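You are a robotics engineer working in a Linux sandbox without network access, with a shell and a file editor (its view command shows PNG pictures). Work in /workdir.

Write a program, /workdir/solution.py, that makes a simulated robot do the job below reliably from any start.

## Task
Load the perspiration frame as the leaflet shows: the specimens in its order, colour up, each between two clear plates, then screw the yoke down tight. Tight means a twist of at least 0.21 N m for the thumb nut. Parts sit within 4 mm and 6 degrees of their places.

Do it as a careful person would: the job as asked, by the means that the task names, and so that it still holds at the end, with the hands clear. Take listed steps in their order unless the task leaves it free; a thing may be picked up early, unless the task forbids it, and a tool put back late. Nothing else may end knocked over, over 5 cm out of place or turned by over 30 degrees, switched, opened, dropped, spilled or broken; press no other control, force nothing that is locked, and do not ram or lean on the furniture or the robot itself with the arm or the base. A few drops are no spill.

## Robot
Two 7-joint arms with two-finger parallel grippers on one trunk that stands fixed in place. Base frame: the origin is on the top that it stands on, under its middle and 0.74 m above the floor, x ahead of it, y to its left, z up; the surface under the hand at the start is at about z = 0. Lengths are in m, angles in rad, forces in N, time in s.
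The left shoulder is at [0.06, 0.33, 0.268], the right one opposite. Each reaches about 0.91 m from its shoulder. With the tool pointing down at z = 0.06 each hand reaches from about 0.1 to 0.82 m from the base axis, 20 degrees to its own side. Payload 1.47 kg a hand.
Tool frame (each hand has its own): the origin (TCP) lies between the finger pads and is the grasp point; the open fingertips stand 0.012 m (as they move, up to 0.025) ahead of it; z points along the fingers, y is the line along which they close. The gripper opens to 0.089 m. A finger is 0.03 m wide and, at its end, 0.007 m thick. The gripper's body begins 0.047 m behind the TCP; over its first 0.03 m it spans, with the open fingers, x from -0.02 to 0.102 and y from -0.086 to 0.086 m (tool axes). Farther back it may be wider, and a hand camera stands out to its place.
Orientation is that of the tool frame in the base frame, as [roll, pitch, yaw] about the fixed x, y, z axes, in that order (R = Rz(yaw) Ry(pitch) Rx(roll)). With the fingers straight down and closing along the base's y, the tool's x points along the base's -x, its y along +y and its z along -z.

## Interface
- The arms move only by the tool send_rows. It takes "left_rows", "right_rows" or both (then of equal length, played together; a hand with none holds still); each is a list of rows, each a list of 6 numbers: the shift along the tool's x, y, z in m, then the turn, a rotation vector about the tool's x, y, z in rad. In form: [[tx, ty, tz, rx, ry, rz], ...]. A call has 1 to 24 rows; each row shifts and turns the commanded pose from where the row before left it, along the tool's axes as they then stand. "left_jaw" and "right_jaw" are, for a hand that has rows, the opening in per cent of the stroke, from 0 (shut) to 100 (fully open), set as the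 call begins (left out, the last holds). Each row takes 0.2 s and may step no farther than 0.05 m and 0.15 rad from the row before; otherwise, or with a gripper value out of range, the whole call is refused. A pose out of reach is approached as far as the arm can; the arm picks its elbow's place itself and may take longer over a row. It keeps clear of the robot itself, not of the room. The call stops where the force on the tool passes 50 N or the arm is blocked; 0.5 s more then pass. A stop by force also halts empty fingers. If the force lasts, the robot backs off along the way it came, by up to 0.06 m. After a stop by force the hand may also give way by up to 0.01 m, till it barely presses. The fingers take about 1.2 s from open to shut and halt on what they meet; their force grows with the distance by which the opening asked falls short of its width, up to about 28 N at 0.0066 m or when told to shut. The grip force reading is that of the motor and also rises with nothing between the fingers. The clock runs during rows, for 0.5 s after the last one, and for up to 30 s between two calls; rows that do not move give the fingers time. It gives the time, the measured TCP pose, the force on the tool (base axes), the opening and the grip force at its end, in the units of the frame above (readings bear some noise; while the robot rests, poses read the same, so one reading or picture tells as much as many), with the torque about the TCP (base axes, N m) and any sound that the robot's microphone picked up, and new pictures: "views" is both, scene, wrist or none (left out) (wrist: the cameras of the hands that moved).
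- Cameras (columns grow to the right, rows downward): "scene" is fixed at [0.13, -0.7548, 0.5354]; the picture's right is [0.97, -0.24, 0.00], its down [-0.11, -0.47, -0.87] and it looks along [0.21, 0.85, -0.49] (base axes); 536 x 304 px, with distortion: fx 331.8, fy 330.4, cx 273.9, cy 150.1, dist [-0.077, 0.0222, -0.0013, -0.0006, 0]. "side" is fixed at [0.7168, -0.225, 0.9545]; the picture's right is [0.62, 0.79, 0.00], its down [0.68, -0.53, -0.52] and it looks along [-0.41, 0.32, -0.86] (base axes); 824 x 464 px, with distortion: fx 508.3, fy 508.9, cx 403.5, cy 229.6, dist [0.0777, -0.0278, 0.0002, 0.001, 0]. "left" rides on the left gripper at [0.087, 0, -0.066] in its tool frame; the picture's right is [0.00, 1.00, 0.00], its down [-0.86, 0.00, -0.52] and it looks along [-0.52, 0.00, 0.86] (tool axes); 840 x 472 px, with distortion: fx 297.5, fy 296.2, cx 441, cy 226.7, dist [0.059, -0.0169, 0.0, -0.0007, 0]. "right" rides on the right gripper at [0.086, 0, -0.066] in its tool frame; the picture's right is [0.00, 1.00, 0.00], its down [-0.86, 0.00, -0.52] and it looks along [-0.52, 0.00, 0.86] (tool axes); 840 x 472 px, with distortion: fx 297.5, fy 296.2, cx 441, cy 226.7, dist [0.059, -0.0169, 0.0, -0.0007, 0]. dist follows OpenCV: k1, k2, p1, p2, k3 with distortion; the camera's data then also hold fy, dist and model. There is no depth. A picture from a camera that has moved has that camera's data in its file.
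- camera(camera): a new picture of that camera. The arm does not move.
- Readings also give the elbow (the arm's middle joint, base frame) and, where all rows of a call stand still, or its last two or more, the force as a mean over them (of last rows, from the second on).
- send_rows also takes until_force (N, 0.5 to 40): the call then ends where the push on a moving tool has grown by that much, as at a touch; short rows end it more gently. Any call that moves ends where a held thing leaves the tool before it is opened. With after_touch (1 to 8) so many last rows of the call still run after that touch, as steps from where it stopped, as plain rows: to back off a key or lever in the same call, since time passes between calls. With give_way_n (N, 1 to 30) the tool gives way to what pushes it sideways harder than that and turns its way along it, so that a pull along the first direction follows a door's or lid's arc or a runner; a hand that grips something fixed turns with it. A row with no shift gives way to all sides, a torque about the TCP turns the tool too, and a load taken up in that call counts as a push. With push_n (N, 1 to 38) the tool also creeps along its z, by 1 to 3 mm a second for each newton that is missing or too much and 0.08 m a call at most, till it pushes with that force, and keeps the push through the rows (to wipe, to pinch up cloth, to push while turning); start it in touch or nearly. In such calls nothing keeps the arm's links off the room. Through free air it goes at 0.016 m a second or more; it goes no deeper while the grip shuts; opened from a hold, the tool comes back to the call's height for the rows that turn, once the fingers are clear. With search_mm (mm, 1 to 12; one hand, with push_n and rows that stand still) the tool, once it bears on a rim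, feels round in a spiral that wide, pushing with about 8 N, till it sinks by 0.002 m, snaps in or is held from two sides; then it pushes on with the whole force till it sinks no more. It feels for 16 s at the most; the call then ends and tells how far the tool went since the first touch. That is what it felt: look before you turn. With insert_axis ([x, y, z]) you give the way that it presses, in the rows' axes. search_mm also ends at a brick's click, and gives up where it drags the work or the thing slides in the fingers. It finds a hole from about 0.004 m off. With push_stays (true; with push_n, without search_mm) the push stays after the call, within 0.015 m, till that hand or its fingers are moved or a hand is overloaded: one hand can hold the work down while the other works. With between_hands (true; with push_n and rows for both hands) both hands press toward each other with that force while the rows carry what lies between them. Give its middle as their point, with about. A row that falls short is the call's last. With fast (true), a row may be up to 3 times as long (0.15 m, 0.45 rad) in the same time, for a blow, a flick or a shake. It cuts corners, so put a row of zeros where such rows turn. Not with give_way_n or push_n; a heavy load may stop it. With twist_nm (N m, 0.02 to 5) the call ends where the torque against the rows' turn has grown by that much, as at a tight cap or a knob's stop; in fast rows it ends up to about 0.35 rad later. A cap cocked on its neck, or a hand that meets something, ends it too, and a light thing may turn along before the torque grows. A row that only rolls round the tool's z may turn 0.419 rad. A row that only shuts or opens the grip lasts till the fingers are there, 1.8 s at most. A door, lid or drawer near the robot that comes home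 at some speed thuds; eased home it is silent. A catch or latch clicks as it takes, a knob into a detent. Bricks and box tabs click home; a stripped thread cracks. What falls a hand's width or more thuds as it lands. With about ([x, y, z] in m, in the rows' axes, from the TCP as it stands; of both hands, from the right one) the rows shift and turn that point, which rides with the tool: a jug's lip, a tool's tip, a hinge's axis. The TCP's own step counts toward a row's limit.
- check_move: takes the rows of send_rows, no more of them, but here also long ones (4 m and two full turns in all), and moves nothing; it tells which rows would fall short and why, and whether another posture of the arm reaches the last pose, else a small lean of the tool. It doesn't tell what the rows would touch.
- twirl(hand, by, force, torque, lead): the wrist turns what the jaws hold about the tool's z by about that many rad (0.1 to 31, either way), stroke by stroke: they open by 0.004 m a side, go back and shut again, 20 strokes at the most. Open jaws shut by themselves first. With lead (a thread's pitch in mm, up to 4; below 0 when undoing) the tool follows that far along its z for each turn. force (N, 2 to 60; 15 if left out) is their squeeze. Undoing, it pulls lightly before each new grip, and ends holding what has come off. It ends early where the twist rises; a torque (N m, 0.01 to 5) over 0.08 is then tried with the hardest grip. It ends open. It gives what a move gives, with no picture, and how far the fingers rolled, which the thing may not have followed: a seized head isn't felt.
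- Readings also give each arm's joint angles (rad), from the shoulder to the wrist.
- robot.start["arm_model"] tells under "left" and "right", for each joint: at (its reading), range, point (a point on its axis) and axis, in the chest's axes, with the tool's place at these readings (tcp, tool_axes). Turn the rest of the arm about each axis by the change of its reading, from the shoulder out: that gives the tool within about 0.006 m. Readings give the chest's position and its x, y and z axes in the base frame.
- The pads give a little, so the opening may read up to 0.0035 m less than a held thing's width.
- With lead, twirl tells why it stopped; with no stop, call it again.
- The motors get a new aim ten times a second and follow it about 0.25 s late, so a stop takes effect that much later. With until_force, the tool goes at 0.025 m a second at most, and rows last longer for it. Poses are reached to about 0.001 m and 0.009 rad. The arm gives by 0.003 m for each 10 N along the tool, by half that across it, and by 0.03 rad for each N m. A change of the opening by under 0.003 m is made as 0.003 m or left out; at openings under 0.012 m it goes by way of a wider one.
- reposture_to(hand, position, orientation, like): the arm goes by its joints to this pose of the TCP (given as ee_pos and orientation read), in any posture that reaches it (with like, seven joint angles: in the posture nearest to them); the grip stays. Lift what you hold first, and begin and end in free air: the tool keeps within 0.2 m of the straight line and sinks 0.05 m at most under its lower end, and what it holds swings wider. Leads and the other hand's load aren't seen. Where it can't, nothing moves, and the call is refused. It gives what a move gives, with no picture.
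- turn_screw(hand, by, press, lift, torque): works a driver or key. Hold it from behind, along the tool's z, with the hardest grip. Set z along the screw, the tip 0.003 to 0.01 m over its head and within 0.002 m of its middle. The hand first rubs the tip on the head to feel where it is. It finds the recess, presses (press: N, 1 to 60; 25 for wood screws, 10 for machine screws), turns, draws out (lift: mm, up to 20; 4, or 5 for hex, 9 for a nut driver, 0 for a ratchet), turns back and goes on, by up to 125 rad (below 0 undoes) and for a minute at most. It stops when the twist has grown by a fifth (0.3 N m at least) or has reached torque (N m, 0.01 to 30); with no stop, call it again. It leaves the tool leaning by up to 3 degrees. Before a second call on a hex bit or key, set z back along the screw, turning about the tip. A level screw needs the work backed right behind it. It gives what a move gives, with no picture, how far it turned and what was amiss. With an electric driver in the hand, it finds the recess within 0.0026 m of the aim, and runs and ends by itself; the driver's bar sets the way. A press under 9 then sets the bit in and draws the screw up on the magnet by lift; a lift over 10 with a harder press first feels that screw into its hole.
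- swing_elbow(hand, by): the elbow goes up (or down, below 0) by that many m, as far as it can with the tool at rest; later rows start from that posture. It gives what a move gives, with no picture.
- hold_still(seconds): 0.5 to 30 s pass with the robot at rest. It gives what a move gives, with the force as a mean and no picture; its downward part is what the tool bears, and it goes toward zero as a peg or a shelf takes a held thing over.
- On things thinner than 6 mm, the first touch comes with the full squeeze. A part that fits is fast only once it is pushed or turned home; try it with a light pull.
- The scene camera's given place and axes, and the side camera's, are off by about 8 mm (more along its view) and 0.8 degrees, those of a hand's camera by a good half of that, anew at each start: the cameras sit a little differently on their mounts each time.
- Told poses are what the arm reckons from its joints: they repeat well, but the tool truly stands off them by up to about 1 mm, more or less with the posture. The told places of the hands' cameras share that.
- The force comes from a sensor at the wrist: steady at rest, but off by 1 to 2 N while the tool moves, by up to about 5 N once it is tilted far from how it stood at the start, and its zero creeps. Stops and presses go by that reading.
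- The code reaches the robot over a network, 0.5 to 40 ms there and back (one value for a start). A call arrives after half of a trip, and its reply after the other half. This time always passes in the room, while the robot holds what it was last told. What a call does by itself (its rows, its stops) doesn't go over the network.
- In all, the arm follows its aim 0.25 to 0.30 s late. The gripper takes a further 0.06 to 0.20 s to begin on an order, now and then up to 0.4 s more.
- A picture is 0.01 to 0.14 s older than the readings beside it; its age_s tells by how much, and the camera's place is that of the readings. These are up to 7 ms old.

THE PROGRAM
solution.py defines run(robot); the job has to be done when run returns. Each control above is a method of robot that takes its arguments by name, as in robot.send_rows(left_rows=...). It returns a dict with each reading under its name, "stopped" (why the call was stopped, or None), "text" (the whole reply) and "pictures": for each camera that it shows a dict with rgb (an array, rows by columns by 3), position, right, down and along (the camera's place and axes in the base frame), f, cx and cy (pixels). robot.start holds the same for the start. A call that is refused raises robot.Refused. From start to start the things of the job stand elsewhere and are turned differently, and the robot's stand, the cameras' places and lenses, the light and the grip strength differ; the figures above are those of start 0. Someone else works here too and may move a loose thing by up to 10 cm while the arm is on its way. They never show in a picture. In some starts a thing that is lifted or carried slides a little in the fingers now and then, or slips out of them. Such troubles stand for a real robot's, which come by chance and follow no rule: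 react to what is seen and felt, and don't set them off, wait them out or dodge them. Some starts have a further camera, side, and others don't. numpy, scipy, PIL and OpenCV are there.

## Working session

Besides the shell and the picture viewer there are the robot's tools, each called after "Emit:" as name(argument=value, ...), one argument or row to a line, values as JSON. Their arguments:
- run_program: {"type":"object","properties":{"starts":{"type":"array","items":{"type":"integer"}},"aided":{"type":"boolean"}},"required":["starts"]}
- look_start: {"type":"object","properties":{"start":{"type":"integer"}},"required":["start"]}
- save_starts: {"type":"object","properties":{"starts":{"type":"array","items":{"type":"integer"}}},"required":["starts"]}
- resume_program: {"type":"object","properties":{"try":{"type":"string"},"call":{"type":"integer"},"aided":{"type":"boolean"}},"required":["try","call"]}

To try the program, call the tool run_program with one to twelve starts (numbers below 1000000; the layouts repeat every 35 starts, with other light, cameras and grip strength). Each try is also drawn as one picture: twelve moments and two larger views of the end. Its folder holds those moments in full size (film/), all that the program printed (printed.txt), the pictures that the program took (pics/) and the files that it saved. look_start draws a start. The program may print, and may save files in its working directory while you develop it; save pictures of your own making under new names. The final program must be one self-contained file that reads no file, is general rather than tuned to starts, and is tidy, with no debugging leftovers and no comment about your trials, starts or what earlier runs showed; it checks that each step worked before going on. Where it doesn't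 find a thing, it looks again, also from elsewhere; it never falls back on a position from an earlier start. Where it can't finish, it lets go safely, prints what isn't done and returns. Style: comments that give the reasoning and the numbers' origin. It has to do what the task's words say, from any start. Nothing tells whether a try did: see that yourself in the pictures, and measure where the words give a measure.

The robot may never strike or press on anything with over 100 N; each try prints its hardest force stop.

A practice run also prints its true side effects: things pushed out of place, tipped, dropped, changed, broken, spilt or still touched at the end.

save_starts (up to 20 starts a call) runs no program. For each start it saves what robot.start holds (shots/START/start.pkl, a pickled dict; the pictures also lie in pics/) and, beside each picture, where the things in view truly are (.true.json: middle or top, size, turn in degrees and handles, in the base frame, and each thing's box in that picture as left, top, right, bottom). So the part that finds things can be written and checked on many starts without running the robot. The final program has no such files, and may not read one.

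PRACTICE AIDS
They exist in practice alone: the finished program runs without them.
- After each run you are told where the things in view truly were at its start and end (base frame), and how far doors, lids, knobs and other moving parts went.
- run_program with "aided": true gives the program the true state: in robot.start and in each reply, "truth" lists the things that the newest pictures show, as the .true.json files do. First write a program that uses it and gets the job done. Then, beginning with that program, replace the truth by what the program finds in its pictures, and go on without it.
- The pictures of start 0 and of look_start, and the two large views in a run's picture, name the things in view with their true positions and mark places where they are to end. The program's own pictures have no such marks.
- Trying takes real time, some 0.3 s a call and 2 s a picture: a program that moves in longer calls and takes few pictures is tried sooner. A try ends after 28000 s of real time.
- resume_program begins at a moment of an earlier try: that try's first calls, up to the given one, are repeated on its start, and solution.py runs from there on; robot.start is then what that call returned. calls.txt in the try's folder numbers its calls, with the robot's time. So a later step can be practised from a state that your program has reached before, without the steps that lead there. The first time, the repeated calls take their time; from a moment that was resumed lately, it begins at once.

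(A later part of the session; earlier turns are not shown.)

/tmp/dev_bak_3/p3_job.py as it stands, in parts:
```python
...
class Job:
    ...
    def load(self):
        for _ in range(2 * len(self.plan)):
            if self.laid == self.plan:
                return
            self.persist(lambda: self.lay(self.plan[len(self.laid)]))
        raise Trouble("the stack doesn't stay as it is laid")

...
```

```bash
cd /workdir; sed -n 1,330p dev/p1_core.py
```

```text
"""Load a perspiration frame as its leaflet shows and screw the yoke down.

The hand cameras find the parts and read the leaflet. Each part is pinched across its width,
measured again in the fingers just above the frame, and lowered until it is felt to seat.
Lengths are in m, angles in rad, forces in N; poses are 4 x 4 matrices in the base frame.
"""
import contextlib
import copy
import itertools
from dataclasses import dataclass

import cv2
import numpy as np
from scipy.optimize import least_squares
from scipy.spatial.transform import Rotation

# ----------------------------------------------------------------------------------------------
# The kit's dimensions. A part's origin is the middle of its underside, its x runs along it.
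# ----------------------------------------------------------------------------------------------
RACK_TOP = 0.012                       # rails on which plates and specimens wait
STUD_X, STUD_TOP = 0.0625, 0.090       # the two studs; a plate has 1 mm of play at each
PIN_X, PIN_Y, PIN_TOP = 0.040, 0.0325, 0.060     # the four guide pins, with as much play
LEAFLET_WIDTH, LEAFLET_HEIGHT = 0.42, 0.265
LEAFLET_LEAN = np.radians(30)          # backward from its foot edge
WALL = 0.23                            # behind that edge: its 0.19 m stand and the top's rim


@dataclass(frozen=True)
class Kind:
    name: str
    length: float
    width: float
    thickness: float        # up to the face whose outline is seen
    rest: float             # the height of its underside where it waits
    hue: float = None       # in degrees, against the grey top; None for bare metal
    chamfer: float = 0.0007


FRAME = Kind("frame", 0.170, 0.090, 0.014, 0.0)
PLATE = Kind("clear plate", 0.115, 0.058, 0.005, RACK_TOP, 190, 0.0004)
SPECIMENS = [Kind(f"{colour} specimen", 0.100, 0.040, 0.0024, RACK_TOP, angle, 0.0)
             for colour, angle in (("red", 1), ("yellow", 51), ("green", 130), ("blue", 226))]
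PRESSURE_PLATE = Kind("pressure plate", 0.115, 0.058, 0.006, RACK_TOP, None, 0.0004)
YOKE = Kind("yoke", 0.158, 0.026, 0.008, 0.0, 207, 0.0004)
NUT = Kind("thumb nut", 0.030, 0.030, 0.016, 0.0, 48)
KIT = {FRAME: 1, PLATE: 5, **dict.fromkeys(SPECIMENS, 1), PRESSURE_PLATE: 1, YOKE: 1, NUT: 2}
BOSS_X, BOSS_TOP = 0.033, 0.022        # the pressure plate's two black spring bosses
NUT_BORE, YOKE_BORE = 0.0085, 0.010
PITCH, LEAD_IN = 0.00125, 0.004        # M8; a nut sinks that far before its thread bears
NUT_HUB = 0.005                        # the height of the boss under a nut's knurled head

# The robot's figures, from its data sheet.
STROKE = 0.0889
ROW_STEP, ROW_TURN, MAX_ROWS = 0.045, 0.135, 24     # a tenth under the limits of a row
STILL = [0.0] * 6
TRAVEL_Z = 0.14                        # fingertips and load then pass 25 mm over the studs
RISKY = 50                             # the cost of a way that is only a last resort


class Trouble(Exception):
    """A step that could not be done."""


class NoWay(Trouble):
    """An arm can't get to a pose."""


class Missing(Trouble):
    """Something that the job needs is nowhere to be seen."""


class Dropped(Trouble):
    """The fingers have lost their part."""


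# ----------------------------------------------------------------------------------------------
# Poses
# ----------------------------------------------------------------------------------------------
def rotation(vector):
    return cv2.Rodrigues(np.asarray(vector, float))[0]


def rotation_vector(matrix):
    return Rotation.from_matrix(matrix).as_rotvec()


def make_pose(position=(0, 0, 0), matrix=None):
    pose = np.eye(4)
    pose[:3, 3] = position
    if matrix is not None:
        pose[:3, :3] = matrix
    return pose


def flat_pose(x, y, z, yaw):
    return make_pose((x, y, z), rotation((0, 0, yaw)))


def nudge(change):
    """The pose of a small shift (first three numbers) and turn (last three)."""
    return make_pose(change[:3], rotation(change[3:6]))


def inverse(pose):
    return make_pose(-pose[:3, :3].T @ pose[:3, 3], pose[:3, :3].T)


def apply(pose, points):
    return np.asarray(points) @ pose[:3, :3].T + pose[:3, 3]


def shifted(pose, x=0.0, y=0.0, z=0.0):
    return make_pose(pose[:3, 3] + (x, y, z), pose[:3, :3])


def at_height(pose, z):
    return shifted(pose, z=z - pose[2, 3])


def heading(pose):
    """The yaw of a part, or of a hand (the way its camera faces), read from the y axis."""
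    return np.arctan2(-pose[0, 1], pose[1, 1])


def direction(angle):
    return np.array([np.cos(angle), np.sin(angle)])


def corners(length, width, low, high):
    return np.array(list(itertools.product((length / 2, -length / 2), (width / 2, -width / 2),
                                           (low, high))))


def wrap(angle):
    return (angle + np.pi) % (2 * np.pi) - np.pi


FINGERS_DOWN = make_pose(matrix=np.diag([-1.0, 1.0, -1.0]))


def hand_pose(x, y, z, yaw, lean=0.0):
    """Fingers down, the camera facing along yaw; a lean swings the fingertips that way."""
    return flat_pose(x, y, z, yaw) @ nudge((0, 0, 0, 0, -lean, 0)) @ FINGERS_DOWN


def between(start, end, step, turn):
    """Poses at even steps along the straight way from start (left out) to end."""
    shift = end[:3, 3] - start[:3, 3]
    swing = rotation_vector(start[:3, :3].T @ end[:3, :3])
    count = max(1, int(np.ceil(max(np.linalg.norm(shift) / step, np.linalg.norm(swing) / turn))))
    return [make_pose(start[:3, 3] + shift * k, start[:3, :3] @ rotation(swing * k))
            for k in np.arange(1, count + 1) / count]


def subdivide(start, poses, step, turn):
    return [p for a, b in zip([start] + poses, poses) for p in between(a, b, step, turn)]


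def as_rows(start, poses):
    steps = [inverse(a) @ b for a, b in zip([start] + poses, poses)]
    return [s[:3, 3].tolist() + rotation_vector(s[:3, :3]).tolist() for s in steps]


def fingertip(gap):
    """How far the fingertips stand ahead of the TCP. They ride on 55 mm links, which gives
    the data sheet's 12 mm when open and its 25 mm at the most."""
    across = 0.0355 - (STROKE - gap) / 2
    return np.sqrt(0.055 ** 2 - across ** 2) - 0.030


def hand_balls(tool, gap, load=None):
    """Balls (x, y, z, radius) that cover the hand with its camera, and the ends of a load."""
    balls = [(0, 0, -0.11, 0.05), (0, 0, -0.07, 0.035), (0.087, 0, -0.074, 0.024),
             (0.062, 0, -0.105, 0.022), (-0.052, 0, -0.09, 0.025)]
    for side in (1, -1):
        balls += [(0, side * (gap / 2 + 0.006), 0.004, 0.017),
                  (0, side * (gap / 2 + 0.014), -0.03, 0.022),
                  (0, side * (gap / 2 + 0.016), -0.06, 0.026)]
        if load:
            balls.append((side * (load.length - load.width) / 2, 0, 0.02, load.width / 2))
    balls = np.array(balls)
    return np.c_[apply(tool, balls[:, :3]), balls[:, 3]]


# ----------------------------------------------------------------------------------------------
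# One arm: its readings, its kinematics and its plain moves
# ----------------------------------------------------------------------------------------------
class Arm:
    def __init__(self, robot, readings, side):
        self.robot, self.readings, self.side = robot, readings, side
        self.outward = 1 if side == "left" else -1
        model = robot.start["arm_model"][side]
        chest = make_pose(robot.start["chest position"], np.array(robot.start["chest axes"]).T)
        self.points = apply(chest, model["point"])
        self.axes = np.array(model["axis"]) @ chest[:3, :3].T
        self.axes /= np.linalg.norm(self.axes, axis=1, keepdims=True)
        self.zero = np.array(model["at"])
        self.tool = chest @ make_pose(model["tcp"], np.array(model["tool_axes"]).T)
        self.low, self.high = np.array(model["range"]).T
        self.shoulder = self.points[0]
        picture = robot.start["pictures"][side]
        axes = np.array([picture[name] for name in ("right", "down", "along")]).T
        camera = make_pose(picture["position"], Rotation.from_matrix(axes).as_matrix())
        self.mount = inverse(self.pose) @ camera     # as told; calibrating corrects it
        self.calibrated = False
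        self.cast = np.zeros(3)                      # the camera's tint on the grey top
        self.shade = None                            # and how bright that is to it
        self.load = None                             # the kind of part in the fingers,
        self.grip = None                             # its pose in the tool's axes,
        self.span = None                             # and how wide it is between them
        self.target = self.pose                      # where the next rows will start from

    @property
    def pose(self):
        turn = Rotation.from_euler("xyz", self.readings[self.side + "_orientation"])
        return make_pose(self.readings[self.side + "_ee_pos"], turn.as_matrix())

    @property
    def joints(self):
        return np.array(self.readings[self.side + "_joint angles"])

    @property
    def gap(self):
        return self.readings[self.side + "_finger_gap"]

    @property
    def force(self):
        return np.array(self.readings[self.side + "_ft_force"])

    @property
    def torque(self):
        return np.array(self.readings[self.side + "_torque"])

    def polar(self, point):
        """Distance and bearing of a point from the shoulder's upright axis."""
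        x, y = point[:2] - self.shoulder[:2]
        return np.hypot(x, y), np.arctan2(y, x)

    def around(self, radius, bearing):
        return self.shoulder[:2] + radius * direction(bearing)

    def with_eye_at(self, eye, yaw, lean):
        """The pose of the hand that has its camera at a place."""
        tool = hand_pose(0, 0, 0, yaw, lean)
        return shifted(tool, *(eye - (tool @ self.mount)[:3, 3]))

    def forward(self, joints):
        """The joints' points and axes, and the tool's pose, at these joint angles."""
        turn, shift = np.eye(3), np.zeros(3)
        points, axes = np.empty((7, 3)), np.empty((7, 3))
        for i, angle in enumerate(joints - self.zero):
            points[i], axes[i] = turn @ self.points[i] + shift, turn @ self.axes[i]
            turn = turn @ rotation(self.axes[i] * angle)
            shift = points[i] - turn @ self.points[i]
        return points, axes, make_pose(shift, turn) @ self.tool

    def solve(self, pose, joints, rounds=12, locked=None):
        """Joint angles near the given ones that reach the pose (damped least squares), or None.
        One joint may be locked."""
        joints, free = np.array(joints, float), np.arange(7) != locked
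        for _ in range(rounds):
            points, axes, tool = self.forward(joints)
            miss = np.r_[pose[:3, 3] - tool[:3, 3],
                         0.3 * rotation_vector(pose[:3, :3] @ tool[:3, :3].T)]
            if np.linalg.norm(miss) < 0.001:
                return joints
            jacobian = np.vstack([np.cross(axes, tool[:3, 3] - points).T, 0.3 * axes.T]) * free
            step = jacobian.T @ np.linalg.solve(jacobian @ jacobian.T + 1e-4 * np.eye(6), miss)
            joints += step / max(1.0, np.abs(step).max() / 0.4)
        return None

    def follow(self, joints, poses):
        """The postures that the arm takes along a string of poses, or None. With a joint at the
        end of its range the robot may stand still or throw its elbow about, so that won't do."""
        postures, least = [], min(0.04, self.slack(joints) - 0.005)
        for pose in subdivide(self.forward(joints)[2], poses, 0.04, 0.3):
            joints = self.solve(pose, joints)
            if joints is None or self.slack(joints) < least:
                return None
            postures.append(joints)
        return postures

    def slack(self, joints):
        """How far the joint nearest to an end of its range is from it."""
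        return min((joints - self.low).min(), (self.high - joints).min())

    def postures(self, pose):
        """Postures that reach a pose, told apart by the forearm's roll: the wrist plain, with
        the elbow upright or swung to either side, or the wrist turned over, which lets the
        hand come close to its own column."""
        radius, bearing = self.polar(pose[:3, 3])
        stretch = np.interp(radius, (0.2, 0.7), (0.0, 1.0))
        seeds = [(-0.5 * roll, 1.8 * stretch - 0.6, roll, 2.8 - 2.2 * stretch, roll, 0.9, 0.0)
                 for roll in (0.0, 0.4, -0.4, 0.9, -0.9)]
        seeds += [(side * 1.3, -0.4, -side * 1.3, 2.8, side * roll, -0.7, 0.0)
                  for roll in (2.6, 2.3) for side in (1, -1) if radius < 0.32]
        found = []
        for seed in np.array(seeds):
            seed[0] -= self.outward * bearing
            points, axes, tool = self.forward(seed)
            seed[6] = wrap(heading(pose) - heading(tool)) * np.sign(axes[6, 2])
            joints = self.solve(pose, seed, rounds=30, locked=4)
            if joints is None:
                continue
            joints[[0, 2, 6]] = wrap(joints[[0, 2, 6]])
            if self.slack(joints) > 0.05 and all(np.abs(joints - f).max() > 0.1 for f in found):
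                found.append(joints)
        return found

    def through(self, poses):
        """Strings of postures along the poses, spreading from the one nearest to the column,
        where the choice is narrowest."""
        first = int(np.argmin([self.polar(p[:3, 3])[0] + 0.1 * p[2, 3] for p in poses]))
        for joints in self.postures(poses[first]):
            back, on = self.follow(joints, poses[first::-1]), self.follow(joints, poses[first:])
            if back and on:
                yield back[::-1] + on

    def balls(self, joints, gap):
        """Balls that cover the links, and those that cover the hand."""
        points, axes, tool = self.forward(joints)
        elbow, wrist, flange = points[3], points[4], points[6]
        forearm = wrist - 0.26 * axes[4] * np.sign(axes[4] @ (wrist - elbow))
        chain = [((self.shoulder + points[2]) / 2, 0.07), (points[2], 0.07), (elbow, 0.085),
                 (forearm, 0.06), ((2 * forearm + wrist) / 3, 0.055),
                 ((forearm + 2 * wrist) / 3, 0.055), (wrist, 0.07),
                 (flange - 0.08 * tool[:3, 2], 0.05), (flange, 0.045)]
        return np.array([np.r_[p, r] for p, r in chain]), hand_balls(tool, gap, self.load)

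    def call(self, control, **arguments):
```

```bash
cd /workdir; sed -n 330,640p dev/p1_core.py
```

```text
    def call(self, control, **arguments):
        """Give an order, keep its readings and return why it stopped, if it did."""
        reply = getattr(self.robot, control)(**arguments)
        self.readings.update(reply)
        if reply["stopped"] or control != "send_rows" or "push_n" in arguments:
            self.target = self.pose
        if self.load and "left the tool" in (reply["stopped"] or ""):
            raise Dropped(f"the {self.load.name} has slipped out of the fingers")
        return reply["stopped"]

    def send(self, rows, gap=None, **options):
        if gap is not None:
            options[self.side + "_jaw"] = float(np.clip(100 * gap / STROKE, 0, 100))
        for first in range(0, len(rows), MAX_ROWS):
            options[self.side + "_rows"] = rows[first:first + MAX_ROWS]
            stopped = self.call("send_rows", **options)
            if stopped:
                return stopped
        return None

    def move(self, poses, step=ROW_STEP, **options):
        """Go straight from pose to pose. The arm follows 0.3 s late and pictures are up to
        0.14 s old, so two still rows end the move."""
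        start = self.target
        rows = as_rows(start, subdivide(start, poses, step, ROW_TURN))
        guess = self.follow(self.joints, poses); q0 = self.joints  #DBG
        stopped = self.send(rows + [STILL] * 2, **options)
        if guess and not stopped and np.linalg.norm(self.forward(guess[-1])[0][3] - self.forward(self.joints)[0][3]) > 0.04: log('  IK', self.side, len(rows), q0, guess[-1], self.joints)  #DBG
        if not stopped:
            # Rows go on from the commanded pose, round which the joints stick by half a
            # millimetre. Over short moves the readings are averaged to know that pose.
            miss = inverse(poses[-1]) @ self.pose
            miss = np.r_[miss[:3, 3], rotation_vector(miss[:3, :3])]
            way = np.linalg.norm(self.pose[:3, 3] - start[:3, 3]) + 10 * np.linalg.norm(miss[:3])
            self.target = poses[-1] @ nudge(min(1, 0.15 + way / 0.04) * miss)
            if np.linalg.norm(miss[:3]) > 0.007:        # more than it gives under a touch
                raise NoWay(f"the {self.side} hand falls short")
        return stopped

    def feel_down(self, goal, step, up=(0, 0, 1)):
        """Go down to a pose, or until something is touched; returns whether it was. The force
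        reads up to 2 N off in motion, so a touch counts when a second try gets no farther."""
        height = lambda: (self.pose - goal)[:3, 3] @ up
        for _ in range(5):
            before = height()
            line = [shifted(goal, *np.multiply(up, max(before - 0.0005, 0))), goal]
            if not self.move(line, step=step, until_force=3.5):
                return False
            if height() > before - 0.0006:
                break
        return True

    def set_gap(self, gap):
        return self.send([STILL], gap=gap)

    def holds(self):
        """The pads give a little, so the opening may read 3.5 mm under a part's width."""
        return self.gap > self.span - 0.0045

    def twirl(self, angle, torque):
        """Screw on what is between the fingers. Returns whether the twist rose to torque."""
        stopped = self.call("twirl", hand=self.side, by=float(angle), lead=1000 * PITCH,
                            torque=torque)
        return "torque asked" in (stopped or "")

    def swing_to(self, joints):
        """Go to a posture by the joints. The robot refuses a swing that takes the tool 0.2 m off
        the straight line, so a wide one is made in parts."""
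        change = np.abs(joints - self.joints)
        parts = int(change.max() > 0.03) + int(change[:6].max() / 0.9)
        for posture in np.linspace(self.joints, joints, parts + 1)[1:]:
            pose = self.forward(posture)[2]
            angles = Rotation.from_matrix(pose[:3, :3]).as_euler("xyz")
            stopped = self.call("reposture_to", hand=self.side, position=pose[:3, 3].tolist(),
                                orientation=angles.tolist(), like=posture.tolist())
            if stopped:
                raise Trouble(stopped)

    def accepts(self, poses):
        """Whether the robot's own check finds the whole way in reach and clear of itself."""
        rows = as_rows(self.pose, poses)
        reply = self.robot.check_move(**{self.side + "_rows": rows})
        return "fall short" not in reply["text"]


# ----------------------------------------------------------------------------------------------
# Finding ways that keep clear of the room
# ----------------------------------------------------------------------------------------------
def rod_clearance(balls, start, end, radius):
    start, along = np.asarray(start, float), np.subtract(end, start)
    share = np.clip((balls[:, :3] - start) @ along / (along @ along), 0, 1)
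    distance = np.linalg.norm(balls[:, :3] - start - share[:, None] * along, axis=1)
    return (distance - balls[:, 3] - radius).min()


class Pilot:
    """Plans the arms' ways. The robot keeps clear of itself, but knows nothing of the room."""

    def __init__(self, robot):
        self.robot = robot
        readings = dict(robot.start)
        self.arms = [Arm(robot, readings, side) for side in ("left", "right")]
        self.leaflet = None     # origin in the middle of its foot edge, x pointing behind it
        self.wall = None        # its distance from that edge

    def set_room(self, leaflet):
        """The wall can't be nearer to a shoulder than the 0.13 m that its arm takes up."""
        self.leaflet = leaflet
        shoulders = apply(inverse(leaflet), [arm.shoulder for arm in self.arms])
        self.wall = max(WALL, shoulders[:, 0].max() + 0.13)

    def other(self, arm):
        return self.arms[arm is self.arms[0]]

    def room_clearance(self, links, hand):
        """The least distance of the arm from the top, the leaflet and the wall behind that."""
        least = (links[:, 2] - links[:, 3]).min()
        if self.leaflet is not None:
            balls = np.vstack([links, hand])
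            x, y, z = apply(inverse(self.leaflet), balls[:, :3]).T
            before = z * np.sin(LEAFLET_LEAN) - x * np.cos(LEAFLET_LEAN)
            outside = np.maximum.reduce([before, z - LEAFLET_HEIGHT, -x])
            beside = np.abs(y) - LEAFLET_WIDTH / 2
            wedge = np.hypot(np.maximum(outside, 0), np.maximum(beside, 0))
            least = min(least, (wedge - balls[:, 3]).min(), (self.wall - x - balls[:, 3]).min())
        return least

    def own_clearance(self, arm, links, hand, other):
        """A rough measure of the room that the robot's own check will find: from the arm's
        column, the mast between the arms, and the other arm with its column."""
        column = rod_clearance(hand, np.r_[arm.shoulder[:2], 0], arm.shoulder, 0.066)
        folded = np.linalg.norm(links[6, :3] - arm.shoulder) - 0.138
        balls = np.vstack([links, hand])
        mast = rod_clearance(balls, (0, 0, 0), (-0.1, 0, 0.9), 0.05)
        shoulder = self.other(arm).shoulder
        apart = np.linalg.norm(balls[:, None, :3] - other[:, :3], axis=2) - other[:, 3]
        return min(column, folded, mast, (apart.min(1) - balls[:, 3]).min() - 0.01,
                   rod_clearance(balls, np.r_[shoulder[:2], 0], shoulder, 0.07))

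    def crowding(self, arm, postures, gap, alone=False):
        """What it costs that these postures come close to something; infinite if they meet it."""
        room = own = np.inf
        other = np.vstack(self.other(arm).balls(self.other(arm).joints, STROKE))
        other = other[:1] if alone else other
        for joints in postures:
            links, hand = arm.balls(joints, gap)
            room = min(room, self.room_clearance(links, hand))
            own = min(own, self.own_clearance(arm, links, hand, other))
        if room < 0.002 or own < -0.02:
            return np.inf
        return 60 * max(0, 0.025 - room) + 100 * max(0, 0.01 - own)

    def judge(self, arm, postures, gap, alone=False):
        """How awkward it is to go through these postures by rows; infinite if they won't do.
        An elbow that is swung far to the side brings the forearm down on the shoulder. And there
        is no telling the robot's way where the wrist turns over, or where the upper arm comes
        upright with the elbow swung or the wrist turned over."""
        if postures is None:
            return np.inf
        _, lean, spin, _, roll, _, _ = np.array(postures).T
        swung, over = np.abs(np.sin(lean) * np.sin(spin)).max(), np.abs(roll) > 1.9
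        risky = (swung > 0.8 or np.abs(spin).max() > 1.8 or (np.abs(np.diff(spin)) > 0.4).any()
                 or over.any() and not (over & (lean < -0.12)).all())
        slack = min(arm.slack(q) for q in postures)
        return (RISKY * risky + 15 * max(0, 0.3 - slack) ** 1.5 + 10 * max(0, swung - 0.6)
                + self.crowding(arm, postures, gap, alone))

    def routes(self, arm, goal):
        """Ways to a goal: low or over the leaflet, straight or round the shoulder, and with
        the wrist turning either way."""
        start = arm.pose
        turn = wrap(heading(goal) - heading(start))
        (r0, a0), (r1, a1) = arm.polar(start[:3, 3]), arm.polar(goal[:3, 3])
        upright = [rotation((0, 0, -heading(p))) @ p[:3, :3] for p in (start, goal)]
        tilt = rotation_vector(upright[0].T @ upright[1])
        for floor in (TRAVEL_Z, 0.22, 0.34):
            z0, z1 = max(floor, start[2, 3]), max(floor, goal[2, 3])
            for swing, bent in itertools.product((turn, turn - np.copysign(2 * np.pi, turn)),
                                                 (False, True)):
                route = [at_height(start, z0)]
                for k in np.arange(1, 7) / 6:
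                    place = start[:2, 3] + k * (goal[:2, 3] - start[:2, 3])
                    if bent:
                        radius = max(r0 + k * (r1 - r0), 0.24 if k < 1 else 0)
                        place = arm.around(radius, a0 + k * (a1 - a0))
                    matrix = (rotation((0, 0, heading(start) + k * swing)) @ upright[0]
                              @ rotation(k * tilt))
                    route.append(make_pose(np.r_[place, z0 + k * (z1 - z0)], matrix))
                yield floor, route + [goal]

    def by_rows(self, arm, options, gap):
        """The best way to the first pose of an option without a change of posture: the option,
        the route, and how awkward the rest of the option is then."""
        ranked = []
        for index, poses in enumerate(options):
            lowest = np.inf
            for floor, route in self.routes(arm, poses[0]):
                if floor > lowest:
                    break
                there = arm.follow(arm.joints, route)
                work = self.judge(arm, there and arm.follow(there[-1], poses), gap)
                way = self.judge(arm, there, gap) if work < np.inf else np.inf
                if way < np.inf:
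                    travel = np.abs(np.diff([arm.joints] + there, axis=0)).sum()
                    ranked.append((work + 0.5 * way + 0.1 * travel + 0.05 * index, index, route,
                                   work + RISKY * (way >= RISKY)))
                if way < 1:
                    lowest = floor
        for _, index, route, work in sorted(ranked, key=lambda entry: entry[0])[:6]:
            if arm.accepts(route + options[index][1:]):
                return index, route, work
        return None, None, np.inf

    def stages(self, arm, pose):
        """Free places near the arm's column, where it can change its posture."""
        bearing = arm.polar(pose[:3, 3])[1]
        for aside in (0.0, 0.5, -0.5, 1.0, -1.0):
            place = arm.around(0.27, bearing + aside)
            yield hand_pose(*place, 0.23, heading(pose) + aside)

    def new_postures(self, arm, options, gap):
        """Postures at a stage from which an option can be done, the best first, each with how
        awkward the option is then."""
        ranked = []
        for index, poses in enumerate(options):
            lift = at_height(poses[0], max(poses[0][2, 3], TRAVEL_Z))
            for postures in arm.through(poses):
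                work = self.judge(arm, postures, gap)
                for number, stage in enumerate(self.stages(arm, poses[0]) if work < RISKY else []):
                    back = arm.follow(postures[0], [lift, stage])
                    way = self.judge(arm, back, gap)
                    if way < RISKY:
                        travel = np.abs(back[-1] - arm.joints)[:6].sum()
                        ranked.append((work + 0.5 * way + 0.1 * travel + 0.3 * number + 0.05 * index,
                                       stage, back[-1], work))
                        break
        distinct_ones = []
        for _, stage, joints, work in sorted(ranked, key=lambda entry: entry[0]):
            if all(np.abs(joints - other).max() > 0.5 for _, other, _ in distinct_ones):
                distinct_ones.append((stage, joints, work))
        return distinct_ones

    def in_reach(self, arm, options, gap):
        """Whether some posture does one of the options, wherever the other arm is now."""
        return any(self.judge(arm, postures, gap, alone=True) < RISKY
                   for poses in options for postures in arm.through(poses))

    def swings(self, arm, stage, joints):
        """Strings of postures that lead to one at a stage: straight; by turning the whole arm
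        to where there is more room, and by way of the plainest posture there; or high up."""
        yield [joints]
        now, then = (arm.polar(pose[:3, 3])[1] for pose in (arm.pose, stage))
        for bearing in sorted((now, then, 0, 0.6, -0.6), key=lambda b: abs(b - now) + abs(b - then)):
            first, last = (q + arm.outward * (at - bearing) * np.eye(7)[0]
                           for q, at in ((arm.joints, now), (joints, then)))
            plain = arm.postures(hand_pose(*arm.around(0.27, bearing), 0.23, bearing))[0]
            plain[6] = (first[6] + last[6]) / 2
            yield [first, plain, last, joints]
        yield [np.r_[q[:3], 1.9, q[4:]] for q in (arm.joints, joints)] + [joints]

    def change_posture(self, arm, stage, joints, gap):
        """Swing by the joints to a posture at a stage, from a stage, if that is clear."""
        near = [[s] for s in self.stages(arm, make_pose(stage[:3, 3], arm.pose[:3, :3]))]
        near += [[s] for s in self.stages(arm, arm.pose)]
        route = self.by_rows(arm, near, gap)[1]
        self.run(arm, route or [at_height(arm.pose, max(arm.pose[2, 3], 0.23))])
        for way in self.swings(arm, stage, joints):
            swing = np.vstack([np.linspace(a, b, 12) for a, b in zip([arm.joints] + way, way)])
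            if (min(arm.forward(q)[2][2, 3] for q in swing) > TRAVEL_Z + 0.03
                    and min(map(arm.slack, way)) > 0 and self.crowding(arm, swing, gap) < 1.3):
                with contextlib.suppress(self.robot.Refused):
                    for posture in way:
                        arm.swing_to(posture)
                    return
                log('  NOTE refused', arm.joints)  #DBG
                return
        log('  NOTE no swing', arm.joints)  #DBG

    @staticmethod
    def run(arm, route, **options):
        stopped = arm.move(route, **options)
        if stopped:
            raise Trouble(stopped)

    def go(self, arm, options, gap=None):
        """Bring the hand to the first pose of one of the options (each a list of poses), such
        that the rest can follow in straight lines. Returns which option it took."""
        width = arm.gap if gap is None else gap
        index, route, work = self.by_rows(arm, options, width)
        for stage, joints, better in self.new_postures(arm, options, width)[:5] if work > 1 else []:
            if work > 1 and better < work - 0.6:
                log('  reposture', arm.side, joints, round(work, 1), round(better, 1))  #DBG
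                self.change_posture(arm, stage, joints, width)
                index, route, work = self.by_rows(arm, options, width)
        if route is None:
            raise NoWay(f"the {arm.side} hand finds no way there")
        self.run(arm, route, gap=gap)
        return index

    def park(self, arm):
        """Take an arm off to its own side or, where a wall is there, up along the wall."""
        for far, aside, z in ((0.38, 1.1, 0.24), (0.36, 0.9, 0.24), (0.42, 0.0, 0.46)):
            place = arm.around(far, arm.outward * aside)
            if np.linalg.norm(arm.pose[:3, 3] - np.r_[place, z]) < 0.02:
                return
            with contextlib.suppress(NoWay):
                self.go(arm, [[hand_pose(*place, z, arm.outward * aside + turn)]
                              for turn in (0, 0.8, -0.8, 1.6, -1.6)])
                return
```

```bash
cd /workdir; cat tools/repo.py; cat dev/hook.py; python3 - <<'E'
import pickle
s=pickle.load(open('shots/15/start.pkl','rb'))
import numpy as np
np.set_printoptions(precision=3,suppress=True)
m=s['arm_model']['left']
for k in m: print(k,np.array(m[k]))
E
```

```text
import glob,re,sys
for d in sorted(glob.glob('runs/'+sys.argv[1]+'_start*')):
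    try: T={int(l.split()[0]):l for l in open(d+'/trace.txt')}
    except: continue
    for l in open(d+'/log.txt'):
        m=re.match(r'\[(\d+)\]   reposture (\w+) (.*)',l)
        if m:
            n=int(m[1]); nx=[k for k in sorted(T) if n<k<=n+3 and ' repo ' in T[k]]
            if nx:
                k=nx[0]; pv=[j for j in sorted(T) if j<k and T[j].split()[2]==m[2][0]][-1]
                f=lambda s: re.search(r' t\d+\.\d (\[.*?\]).*gap (\S+) (\[.*?\])',s).groups()
                print(d[5:],k,'OK',*f(T[pv]),'->',*f(T[k])[::2])
            else: print(d[5:],n,'--',m[3])

# ---- development logging
import pickle, time, builtins
def say(*a):
    with open('log.txt','a') as f: builtins.print(*a,file=f)
class Spy:
    def __init__(s, robot):
        s.r=robot; s.start=robot.start; s.Refused=robot.Refused; s.log=[]; s.tag=''; s.n=0; s.troubles=0; s.inject=None; s.trace=open('trace.txt','w'); s.count={}; s.truth=robot.start.get('truth'); s.state={}
        s.note(robot.start)
        global SPY; SPY=s
    def note(s,rep):
        if rep.get('truth'): s.truth=rep['truth']
        s.state.update({k:v for k,v in rep.items() if k not in('pictures','arm_model','text','truth')})
        for cam,p in rep.get('pictures',{}).items():
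            k=s.count[cam]=s.count.get(cam,-1)+1
            s.log.append(dict({a:b for a,b in p.items() if a!='rgb'},cam=cam,k=k,n=s.n,tag=s.tag,state=dict(s.state),truth=rep.get('truth')))
    def __getattr__(s,name):
        def f(**k):
            s.n+=1
            if name=='camera':
                import sys; f=sys._getframe(2); s.tag=f.f_code.co_name
            rep=s.inject(s,name,k) if s.inject else None
            try:
                if rep is None: rep=getattr(s.r,name)(**k)
            except s.Refused as e: s.n-=1; say('  [%d] NOTE REFUSED'%s.n,name,e,np.round(k.get('like',[]),2)); raise
            s.note(rep)
            h=k.get('hand') or ('left' if 'left_rows' in k else 'right' if 'right_rows' in k else None)
            if h and name!='check_move': builtins.print(s.n,name[:4],h[0],len(k.get(h+'_rows',[])),{a:b for a,b in k.items() if 'rows' not in a and a not in('hand','position','orientation','like')},'t%.1f'%rep['t'],(1000*np.array(rep[h+'_ee_pos'])).round(1),np.array(rep[h+'_ft_force']),'gap %.1f'%(1000*rep[h+'_finger_gap']),np.array(rep[h+'_joint angles']),(rep['stopped'] or '')[:40],file=s.trace,flush=True)
            if rep['stopped'] and 'as much as was asked' not in rep['stopped']: say('  [%d] %s stopped: %s'%(s.n,name,rep['stopped'].split(';')[0]))
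            elif rep['stopped'] and VERBOSE: h='left' if 'left_rows' in k else 'right'; say('  [%d] touch z=%.1f'%(s.n,1000*rep[h+'_ee_pos'][2]),rep[h+'_ft_force'],rep[h+'_torque'],rep['stopped'][:22])
            if name=='reposture_to' and np.abs(np.subtract(k['like'],rep[k['hand']+'_joint angles'])).max()>0.05: say('  [%d] reposture'%s.n,k['hand'],np.round(k['like'],2),rep[k['hand']+'_joint angles'])
            if name=='check_move' and 'short' in rep['text']: say('  [%d] check:'%s.n,rep['text'].split('(row')[-1][:75])
            for l in rep['text'].split('\n'):
                if any(w in l.split(':')[0] for w in('sound','hear','micro')): say('  [%d]'%s.n,l)
            return rep
        return f
    def save(s): pickle.dump(s.log,open('log.pkl','wb'))

np.set_printoptions(precision=2,suppress=True,linewidth=200)
SPY=None; VERBOSE=False
NM={'frame':'frame base','clear plate':'acrylic plate','pressure plate':'pressure plate','yoke':'yoke bar','thumb nut':'thumb nut'}
def six(p): return np.r_[p[:3,3]*1000,np.degrees(rotation_vector(p[:3,:3]))].round(1)
def log(*a,truth=None,view=None):
    x=[]
    if truth and SPY and SPY.truth:
        k,p=truth; c=[t for t in SPY.truth if t['name']==NM.get(k.name,'webbing specimen')]
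        if c:
            t=min(c,key=lambda t:np.linalg.norm(np.array(t['centre'])-p[:3,3])); d=apply(inverse(p),t['centre'])*1000
            x=['| true',d[:2].round(1),'foot %.1f'%(t['foot_top_z'][0]*1000-p[2,3]*1000),'yaw %.1f'%np.degrees(wrap(2*(np.radians(t['yaw'])-heading(p)))/2),'tilt',t['tilt']]
    say('[%d]'%(SPY.n if SPY else 0),*a,*x)

STATES={}
def dump(job):
    st={k:v for k,v in SPY.start.items() if k not in('truth','text')}
    st['pictures']={c:{k:v for k,v in p.items() if k!='rgb'} for c,p in st['pictures'].items()}
    STATES[SPY.n]=dict(start=st,wanted={k.name:v for k,v in job.wanted.items()},parts=[(p.kind.name,p.pose,p.score,p.fallen) for p in job.parts],laid=[k.name for k in job.laid],plan=[k.name for k in job.plan],loads=[a.load and a.load.name for a in job.pilot.arms],
        attrs=copy.deepcopy({k:v for k,v in vars(job).items() if isinstance(v,(float,int,np.ndarray)) or k=='nuts'}),leaflet=job.pilot.leaflet,readings=dict(SPY.state),
        arms=[(a.mount,a.calibrated,a.cast,a.shade,a.grip,a.span) for a in job.pilot.arms],truth=SPY.truth)
    if job.bare and 'bare' not in STATES: STATES['bare']=[c.cell_contents for c in job.bare.__closure__ if isinstance(c.cell_contents,np.ndarray)][0].astype(np.float16)
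    pickle.dump(STATES,open('states.pkl','wb'))
def restore(robot,S):
    K={k.name:k for k in KIT}; now=dict(robot.start); spy=Spy(robot); spy.start=S['start']; job=Job(spy)
    job.pilot.arms[0].readings.update(S['readings']); job.pilot.arms[0].readings.update(now)
    spy.state.update(S['readings'])
    job.wanted={K[k]:v for k,v in S['wanted'].items()}; job.parts=[Part(K[k],*r) for k,*r in S['parts']]
    job.laid=[K[k] for k in S['laid']]; job.plan=[K[k] for k in S['plan']]
    room=S['bare'].astype(float)
    job.bare=lambda p: room[tuple(np.rint((p[:2]-(0.4,0))/.005+170).astype(int).clip(0,340)[::-1])]
    for a,l in zip(job.pilot.arms,S['loads']): a.load=K.get(l); a.target=a.pose
    vars(job).update(S['attrs']); job.pilot.set_room(S['leaflet'])
    for a,r in zip(job.pilot.arms,S['arms']): a.mount,a.calibrated,a.cast,a.shade,a.grip,a.span=r
    return spy,job
def drive(robot,job,work=None):
    t=time.time()
    try: (work or job.work)(); print('DONE')
    except (Trouble,robot.Refused) as e: print('TROUBLE',e); dump(job)
    finally: robot.save(); print('real',round(time.time()-t))
    job.withdraw()
at [-0.65  -0.414  0.149  2.092  0.06   1.461  2.621]
range [[-3.054  3.054]
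 [-2.025  2.059]
 [-3.054  3.054]
 [-0.052  3.159]
 [-3.054  3.054]
 [-1.658  3.107]
 [-3.054  3.054]]
point [[ 0.06   0.33   0.   ]
 [ 0.06   0.33   0.   ]
 [-0.034  0.259  0.268]
 [ 0.009  0.281  0.289]
 [ 0.314  0.451  0.328]
 [ 0.314  0.451  0.328]
 [ 0.38   0.488  0.231]]
axis [[ 0.     0.    -1.   ]
 [-0.605  0.796  0.   ]
 [ 0.321  0.244 -0.915]
 [-0.491  0.869  0.06 ]
 [-0.862 -0.494  0.111]
 [-0.497  0.868 -0.   ]
 [ 0.     0.     1.   ]]
slides [False False False False False False False]
tcp [0.38  0.488 0.081]
tool_axes [[-1.  0.  0.]
 [ 0.  1. -0.]
 [-0. -0. -1.]]
```

```bash
cd /workdir; grep -n "reposture" runs/031_start15/trace.txt | cut -c1-330 | sed -n 9,45p
```

```text
(no output)
```

```bash
cd /workdir; sed -n '/^13[0-9] /p;/^14[0-9] /p;/^15[0-9] /p;/^19[0-9] /p;/^20[0-6] /p' runs/031_start15/trace.txt | cut -c1-200; python3 - <<'E'
import glob,re,numpy as np
np.set_printoptions(precision=2,suppress=True,linewidth=200)
ok=[]
for d in sorted(glob.glob('/workdir/runs/031_start*')):
    prev={}
    for l in open(d+'/trace.txt'):
        w=l.split(); q=np.array(re.findall(r'gap \S+ \[(.*?)\]',l)[0].split(),float)
        if w[1]=='repo' and w[2] in prev and np.abs(q-prev[w[2]])[:6].max()>0.3 and (q[5]<0 or prev[w[2]][5]<0): ok.append((d[-8:],w[0],prev[w[2]],q))
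        prev[w[2]]=q
for o in ok[:60]: print(*o)
print(len(ok))
E
```

```text
131 send l 5 {} t171.7 [433.8 540.6  63.1] [ 0.1 -0.1  0. ] gap 72.0 [-0.24  0.16 -0.27  2.39  0.08  0.6  -0.35] 
133 send l 3 {} t172.9 [433.5 540.8  57.2] [-0.2  0.1  0.3] gap 72.0 [-0.24  0.17 -0.27  2.39  0.09  0.58 -0.36] 
134 send l 9 {'until_force': 3.5} t175.2 [433.6 540.2  32.2] [-0.1 -0.2  0.3] gap 72.0 [-0.25  0.24 -0.25  2.4   0.11  0.51 -0.37] 
135 send l 1 {'left_jaw': 56.24194932569333} t177.1 [433.6 540.2  32.4] [-0.2 -0.1  0.4] gap 57.9 [-0.25  0.24 -0.25  2.4   0.11  0.51 -0.37] 
136 send l 5 {} t178.6 [432.8 540.9 140.2] [ 0.2 -0.3 -0.2] gap 57.9 [-0.23 -0.02 -0.29  2.33 -0.01  0.83 -0.28] 
139 send l 10 {} t183.2 [294.7 462.9 229.4] [ 0.1 -0.3 -0.4] gap 57.9 [-0.28 -0.74 -0.2   2.64 -0.14  1.23 -0.16] 
140 repo l 0 {} t185.0 [503.  413.2 434.4] [ 0.9  1.1 -0.6] gap 57.9 [-0.36 -0.69  0.22  2.52 -0.97  0.4  -0.14] 
143 send l 16 {} t190.5 [299.  204.8 230.7] [ 0.2 -0.1 -0.3] gap 57.9 [ 0.07 -0.76  0.34  2.63  0.24  1.26  0.24] 
144 repo l 0 {} t192.2 [367.9   7.2 449.8] [0.6 2.  0.1] gap 57.9 [ 0.89 -0.71 -0.13  2.51  1.02  0.42 -0.43] 
147 send l 16 {} t197.6 [211.4 106.  230. ] [ 0.   0.  -0.3] gap 57.9 [ 0.61 -0.76  0.31  2.64  0.22  1.24 -0.07] 
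148 repo l 0 {} t199.7 [246.5 -75.6 447.2] [0.3 1.6 0.6] gap 57.9 [ 1.22 -0.71 -0.14  2.51  1.03  0.41  0.39] 
150 send l 24 {} t205.4 [196.1  96.3 212.6] [-0.2 -0.5 -0.4] gap 57.9 [ 1.68 -0.52 -0.54  2.47 -0.24  1.41 -1.37] 
151 send l 10 {} t208.0 [181.2 149.7 123.1] [ 0.2 -0.3 -0.4] gap 57.9 [ 1.61 -1.02 -0.7   2.98 -0.65  1.15 -2.02] 
153 send l 3 {} t209.3 [182.3 147.8 114.6] [ 0.2 -0.2 -0.3] gap 57.9 [ 1.61 -0.99 -0.73  2.99 -0.67  1.1  -2.02] 
154 send l 3 {'until_force': 12} t210.4 [181.5 147.3 112.4] [ 0.  -0.1 -0.3] gap 57.9 [ 1.61 -0.98 -0.73  3.   -0.68  1.09 -2.01] 
155 send l 3 {'until_force': 12} t211.6 [181.5 147.3 111.4] [ 0.1 -0.1 -0.2] gap 57.9 [ 1.61 -0.98 -0.73  3.   -0.68  1.09 -2.01] 
156 send l 3 {'until_force': 12} t212.7 [181.3 147.2 110.1] [ 0.  -0.1 -0.4] gap 57.9 [ 1.61 -0.97 -0.74  3.   -0.68  1.08 -2.01] 
157 send l 3 {'until_force': 12} t213.8 [181.5 147.8 108.6] [ 0.1 -0.1 -0.4] gap 57.9 [ 1.6  -0.97 -0.74  3.   -0.69  1.08 -2.01] 
158 send l 3 {'until_force': 12} t215.0 [181.4 148.  107.3] [ 0.3 -0.3 -0.5] gap 57.9 [ 1.6  -0.97 -0.74  3.   -0.69  1.07 -2.01] 
159 send l 3 {'until_force': 12} t216.1 [181.5 147.9 106.3] [ 0.1 -0.3 -0.3] gap 57.9 [ 1.6  -0.97 -0.74  3.01 -0.69  1.06 -2.01] 
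190 send l 3 {} t254.2 [ 184.3 -152.9   58.7] [ 0.2 -0.4  0.1] gap 54.1 [ 1.71  0.38 -0.4   2.12  0.22  0.69  0.81] 
191 send l 9 {'until_force': 3.5} t256.6 [ 184.  -152.7   34.8] [ 0.3 -0.4  0.2] gap 54.1 [ 1.69  0.43 -0.37  2.13  0.26  0.63  0.79] 
192 send l 1 {'left_jaw': 35.995496829461594} t258.4 [ 184.  -152.7   34.8] [ 0.2 -0.2  0.4] gap 40.0 [ 1.69  0.43 -0.37  2.13  0.26  0.63  0.79] 
193 send l 5 {} t260.0 [ 183.8 -153.   140. ] [ 0.3 -0.4  0. ] gap 40.0 [ 1.76  0.22 -0.46  2.06  0.12  0.89  0.88] 
196 send l 14 {} t264.8 [210.9 105.6 229.7] [ 0.1 -0.5 -0.2] gap 40.0 [ 1.52 -0.8  -0.44  2.63 -0.33  1.28  0.95] 
197 repo l 0 {} t266.5 [169.7 -73.8 360.2] [-0.2  0.4  1.2] gap 40.0 [ 1.74 -0.75 -0.57  2.54  0.43  0.65  0.25] 
198 repo l 0 {} t268.0 [ 288.6 -121.2  416.5] [0.2 1.7 1.1] gap 40.0 [ 2.03 -0.72 -0.76  2.45  1.1   0.01 -0.39] 
201 send l 16 {} t274.2 [210.9 105.5 229.2] [ 0.2 -0.4 -0.2] gap 40.0 [ 1.08 -0.72 -0.09  2.65 -0.07  1.21  0.11] 
202 repo l 0 {} t276.2 [229.1 -93.4 415.6] [0.1 1.1 1. ] gap 40.0 [ 1.54 -0.69 -0.4   2.52  0.84  0.4   0.5 ] 
205 send l 16 {} t282.3 [209.9 105.8 230.8] [ 0.4 -0.8  0.3] gap 40.0 [ 0.89 -0.72  0.07  2.64  0.06  1.23  1.19] 
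206 repo l 0 {} t283.6 [326.6  76.6 294.6] [0.1 0.8 0.9] gap 32.0 [ 0.7  -0.58  0.24  2.47 -0.33  1.03  1.  ] stopped (left hand): the held thing left
_start21 35 [ 0.64 -0.63 -0.17  2.5   1.03  0.43 -1.71] [ 1.22 -0.54 -0.62  2.37  1.87 -0.37 -1.81]
_start21 36 [ 1.22 -0.54 -0.62  2.37  1.87 -0.37 -1.81] [ 1.75 -0.43 -1.03  2.23  2.74 -1.16 -1.93]
_start21 46 [ 1.58 -0.74 -1.1   2.27  2.48 -1.33 -2.16] [ 1.23 -0.78 -0.96  2.36  1.75 -0.69 -1.69]
_start21 47 [ 1.23 -0.78 -0.96  2.36  1.75 -0.69 -1.69] [ 0.83 -0.79 -0.8   2.45  1.05 -0.02 -1.24]
_start21 48 [ 0.83 -0.79 -0.8   2.45  1.05 -0.02 -1.24] [ 0.44 -0.81 -0.65  2.54  0.34  0.64 -0.78]
_start26 32 [-0.43 -0.7   0.34  2.51 -0.88  0.39 -1.23] [-0.93 -0.66  0.69  2.39 -1.72 -0.41 -0.33]
_start26 33 [-0.93 -0.66  0.69  2.39 -1.72 -0.41 -0.33] [-1.5  -0.66  1.09  2.27 -2.54 -1.27  0.58]
_start26 41 [-1.59 -0.64  1.09  2.26 -2.55 -1.26  1.  ] [-0.95 -0.48  1.07  2.24 -2.69 -1.19 -2.21]
_start26 52 [-0.16 -0.37  1.01  2.22 -2.8  -1.15 -2.32] [-0.24 -0.44  0.74  2.32 -2.15 -0.54 -1.86]
_start26 53 [-0.24 -0.44  0.74  2.32 -2.15 -0.54 -1.86] [-0.36 -0.54  0.49  2.43 -1.42  0.05 -1.48]
_start26 373 [-0.35 -0.75  0.55  2.54 -0.43  0.62  0.39] [-0.64 -0.73  0.74  2.45 -1.1  -0.02 -0.11]
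_start26 458 [ 0.56 -0.69  0.35  2.52 -0.85  0.38  1.33] [ 0.07 -0.64  0.71  2.38 -1.74 -0.43  0.98]
_start26 459 [ 0.07 -0.64  0.71  2.38 -1.74 -0.43  0.98] [-0.46 -0.61  1.08  2.26 -2.58 -1.25  0.6 ]
_start26 471 [-0.3  -0.71  1.09  2.27 -2.5  -1.3   0.7 ] [-0.02 -0.72  0.92  2.37 -1.81 -0.65  0.93]
_start26 474 [-0.8  -0.69  1.09  2.27 -2.52 -1.29  1.48] [-0.1  -0.7   0.73  2.39 -1.7  -0.45  1.65]
_start26 477 [-0.61 -0.75  1.09  2.28 -2.47 -1.33  2.32] [ 0.19 -0.77  0.59  2.41 -1.72 -0.48  2.26]
_start26 480 [-0.3  -0.69  1.09  2.27 -2.52 -1.3   2.72] [-0.03 -0.71  0.93  2.36 -1.81 -0.65  1.66]
_start26 483 [-0.8  -0.69  1.09  2.27 -2.52 -1.29  2.17] [-0.07 -0.68  0.71  2.4  -1.7  -0.44  1.04]
_start26 488 [-0.77 -0.7   1.09  2.27 -2.51 -1.3   1.78] [-0.48 -0.71  0.92  2.36 -1.81 -0.64  1.13]
_start26 492 [-1.26 -0.69  1.09  2.27 -2.52 -1.3   1.72] [-0.98 -0.75  1.01  2.28 -2.05 -0.79  1.1 ]
_start26 498 [-1.57 -0.67  1.09  2.27 -2.53 -1.28  1.4 ] [-1.24 -0.71  0.98  2.35 -1.8  -0.58  0.7 ]
_start26 499 [-1.24 -0.71  0.98  2.35 -1.8  -0.58  0.7 ] [-0.95 -0.81  0.88  2.44 -1.    0.06 -0.04]
_start28 178 [ 1.1  -0.67 -0.04  2.5   1.13  0.47 -1.81] [ 1.75 -0.56 -0.55  2.37  1.91 -0.36 -1.86]
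_start28 179 [ 1.75 -0.56 -0.55  2.37  1.91 -0.36 -1.86] [ 2.34 -0.41 -1.02  2.23  2.76 -1.16 -1.97]
_start28 189 [ 1.65 -0.56 -1.08  2.25  2.62 -1.23 -1.25] [ 0.91 -0.59 -0.69  2.38  1.77 -0.39  0.06]
_start28 190 [ 0.91 -0.59 -0.69  2.38  1.77 -0.39  0.06] [ 0.24 -0.66 -0.35  2.51  0.9   0.41  1.37]
_start28 566 [ 1.65 -0.74 -0.47  2.55  0.48  0.62 -1.26] [ 1.97 -0.73 -0.69  2.46  1.15 -0.02 -0.19]
_start29 34 [ 0.96 -0.67 -0.07  2.5   1.13  0.46 -1.77] [ 1.59 -0.55 -0.56  2.37  1.9  -0.36 -1.81]
_start29 35 [ 1.59 -0.55 -0.56  2.37  1.9  -0.36 -1.81] [ 2.2  -0.43 -1.03  2.23  2.74 -1.16 -1.92]
_start29 45 [ 2.12 -0.72 -1.1   2.27  2.49 -1.31 -2.55] [ 1.22 -0.7  -0.72  2.38  1.71 -0.45 -0.84]
_start29 46 [ 1.22 -0.7  -0.72  2.38  1.71 -0.45 -0.84] [ 0.35 -0.72 -0.35  2.52  0.85  0.38  0.93]
_start29 268 [ 1.5  -0.73 -0.49  2.55  0.48  0.61 -1.68] [ 1.83 -0.73 -0.71  2.46  1.11 -0.03 -1.93]
_start29 462 [ 1.58 -0.76 -0.56  2.55  0.41  0.62 -2.08] [ 1.86 -0.73 -0.74  2.46  1.06 -0.02 -2.18]
_start29 568 [ 1.51 -0.67 -0.63  2.45  1.23  0.01  0.08] [ 1.82 -0.62 -0.85  2.35  1.93 -0.61 -0.79]
_start29 569 [ 1.82 -0.62 -0.85  2.35  1.93 -0.61 -0.79] [ 2.17 -0.6  -1.09  2.26  2.59 -1.25 -1.64]
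_start29 581 [ 2.17 -0.58 -1.08  2.25  2.6  -1.24 -1.69] [ 1.86 -0.61 -0.7   2.38  1.77 -0.4  -0.36]
_start29 584 [ 2.23 -0.47 -1.05  2.24  2.7  -1.18 -0.5 ] [ 2.11 -0.53 -0.89  2.33  1.97 -0.54  0.28]
_start29 587 [ 2.24 -0.48 -1.06  2.23  2.69 -1.19  0.4 ] [ 2.12 -0.53 -0.9   2.33  1.98 -0.54  0.16]
_start29 590 [ 2.26 -0.49 -1.07  2.24  2.68 -1.2   0.31] [ 1.9  -0.55 -0.68  2.38  1.8  -0.36 -0.05]
_start29 593 [ 2.19 -0.44 -1.04  2.23  2.73 -1.18 -0.1 ] [ 1.7  -0.56 -0.53  2.36  1.97 -0.35  0.58]
_start29 598 [ 2.22 -0.57 -1.08  2.25  2.61 -1.23  0.19] [ 1.97 -0.62 -0.93  2.33  1.9  -0.58  0.61]
_start29 607 [ 2.24 -0.68 -1.09  2.27  2.52 -1.29  0.36] [ 2.02 -0.7  -0.97  2.34  1.82 -0.58  0.92]
_start29 608 [ 2.02 -0.7  -0.97  2.34  1.82 -0.58  0.92] [ 1.86 -0.79 -0.86  2.43  1.04  0.06  1.52]
_start32 203 [ 0.87 -0.47 -0.34  2.43  1.52  0.08 -0.12] [ 1.13 -0.36 -0.56  2.32  2.24 -0.52  0.63]
_start32 204 [ 1.13 -0.36 -0.56  2.32  2.24 -0.52  0.63] [ 1.4  -0.24 -0.78  2.21  2.96 -1.11  1.4 ]
_start32 213 [ 0.82 -0.42 -1.03  2.23  2.75 -1.17  1.66] [ 1.37 -0.23 -0.76  2.21  2.96 -1.1  -1.75]
_start32 222 [ 1.32 -0.51 -1.07  2.24  2.66 -1.2  -2.47] [ 0.77 -0.36 -0.9   2.23  2.82 -1.15 -0.61]
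_start32 223 [ 0.77 -0.36 -0.9   2.23  2.82 -1.15 -0.61] [ 0.18 -0.21 -0.69  2.21  2.99 -1.1   1.25]
_start32 227 [-0.29 -0.41 -1.04  2.23  2.76 -1.16  1.54] [ 0.26 -0.23 -0.74  2.21  2.96 -1.1  -1.86]
_start32 232 [-0.18 -0.48 -1.07  2.23  2.69 -1.19 -1.99] [-0.19 -0.61 -0.97  2.33  1.89 -0.58 -1.96]
_start32 233 [-0.19 -0.61 -0.97  2.33  1.89 -0.58 -1.96] [-0.24 -0.7  -0.85  2.43  1.07  0.07 -1.9 ]
_start32 281 [ 0.93 -0.47 -0.39  2.42  1.49  0.08 -0.09] [ 1.14 -0.35 -0.57  2.31  2.25 -0.51  0.63]
_start32 282 [ 1.14 -0.35 -0.57  2.31  2.25 -0.51  0.63] [ 1.4  -0.24 -0.78  2.21  2.95 -1.11  1.4 ]
_start32 291 [ 0.83 -0.43 -1.04  2.23  2.74 -1.17  1.68] [ 1.38 -0.24 -0.76  2.21  2.96 -1.1  -1.74]
_start32 300 [ 1.34 -0.51 -1.09  2.24  2.67 -1.2  -2.48] [ 0.8  -0.37 -0.92  2.22  2.81 -1.16 -2.16]
_start32 301 [ 0.8  -0.37 -0.92  2.22  2.81 -1.16 -2.16] [ 0.24 -0.23 -0.74  2.21  2.97 -1.1  -1.88]
_start32 306 [-0.29 -0.41 -1.03  2.23  2.75 -1.17 -1.59] [ 0.18 -0.21 -0.68  2.21  2.99 -1.1   1.25]
_start32 310 [-0.22 -0.45 -1.06  2.23  2.72 -1.18  1.11] [-0.24 -0.56 -0.95  2.32  1.94 -0.55  0.35]
_start32 311 [-0.24 -0.56 -0.95  2.32  1.94 -0.55  0.35] [-0.28 -0.67 -0.83  2.42  1.12  0.09 -0.37]
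_start32 359 [ 0.93 -0.47 -0.39  2.42  1.49  0.08 -0.08] [ 1.15 -0.35 -0.57  2.32  2.22 -0.52  0.66]
83
```

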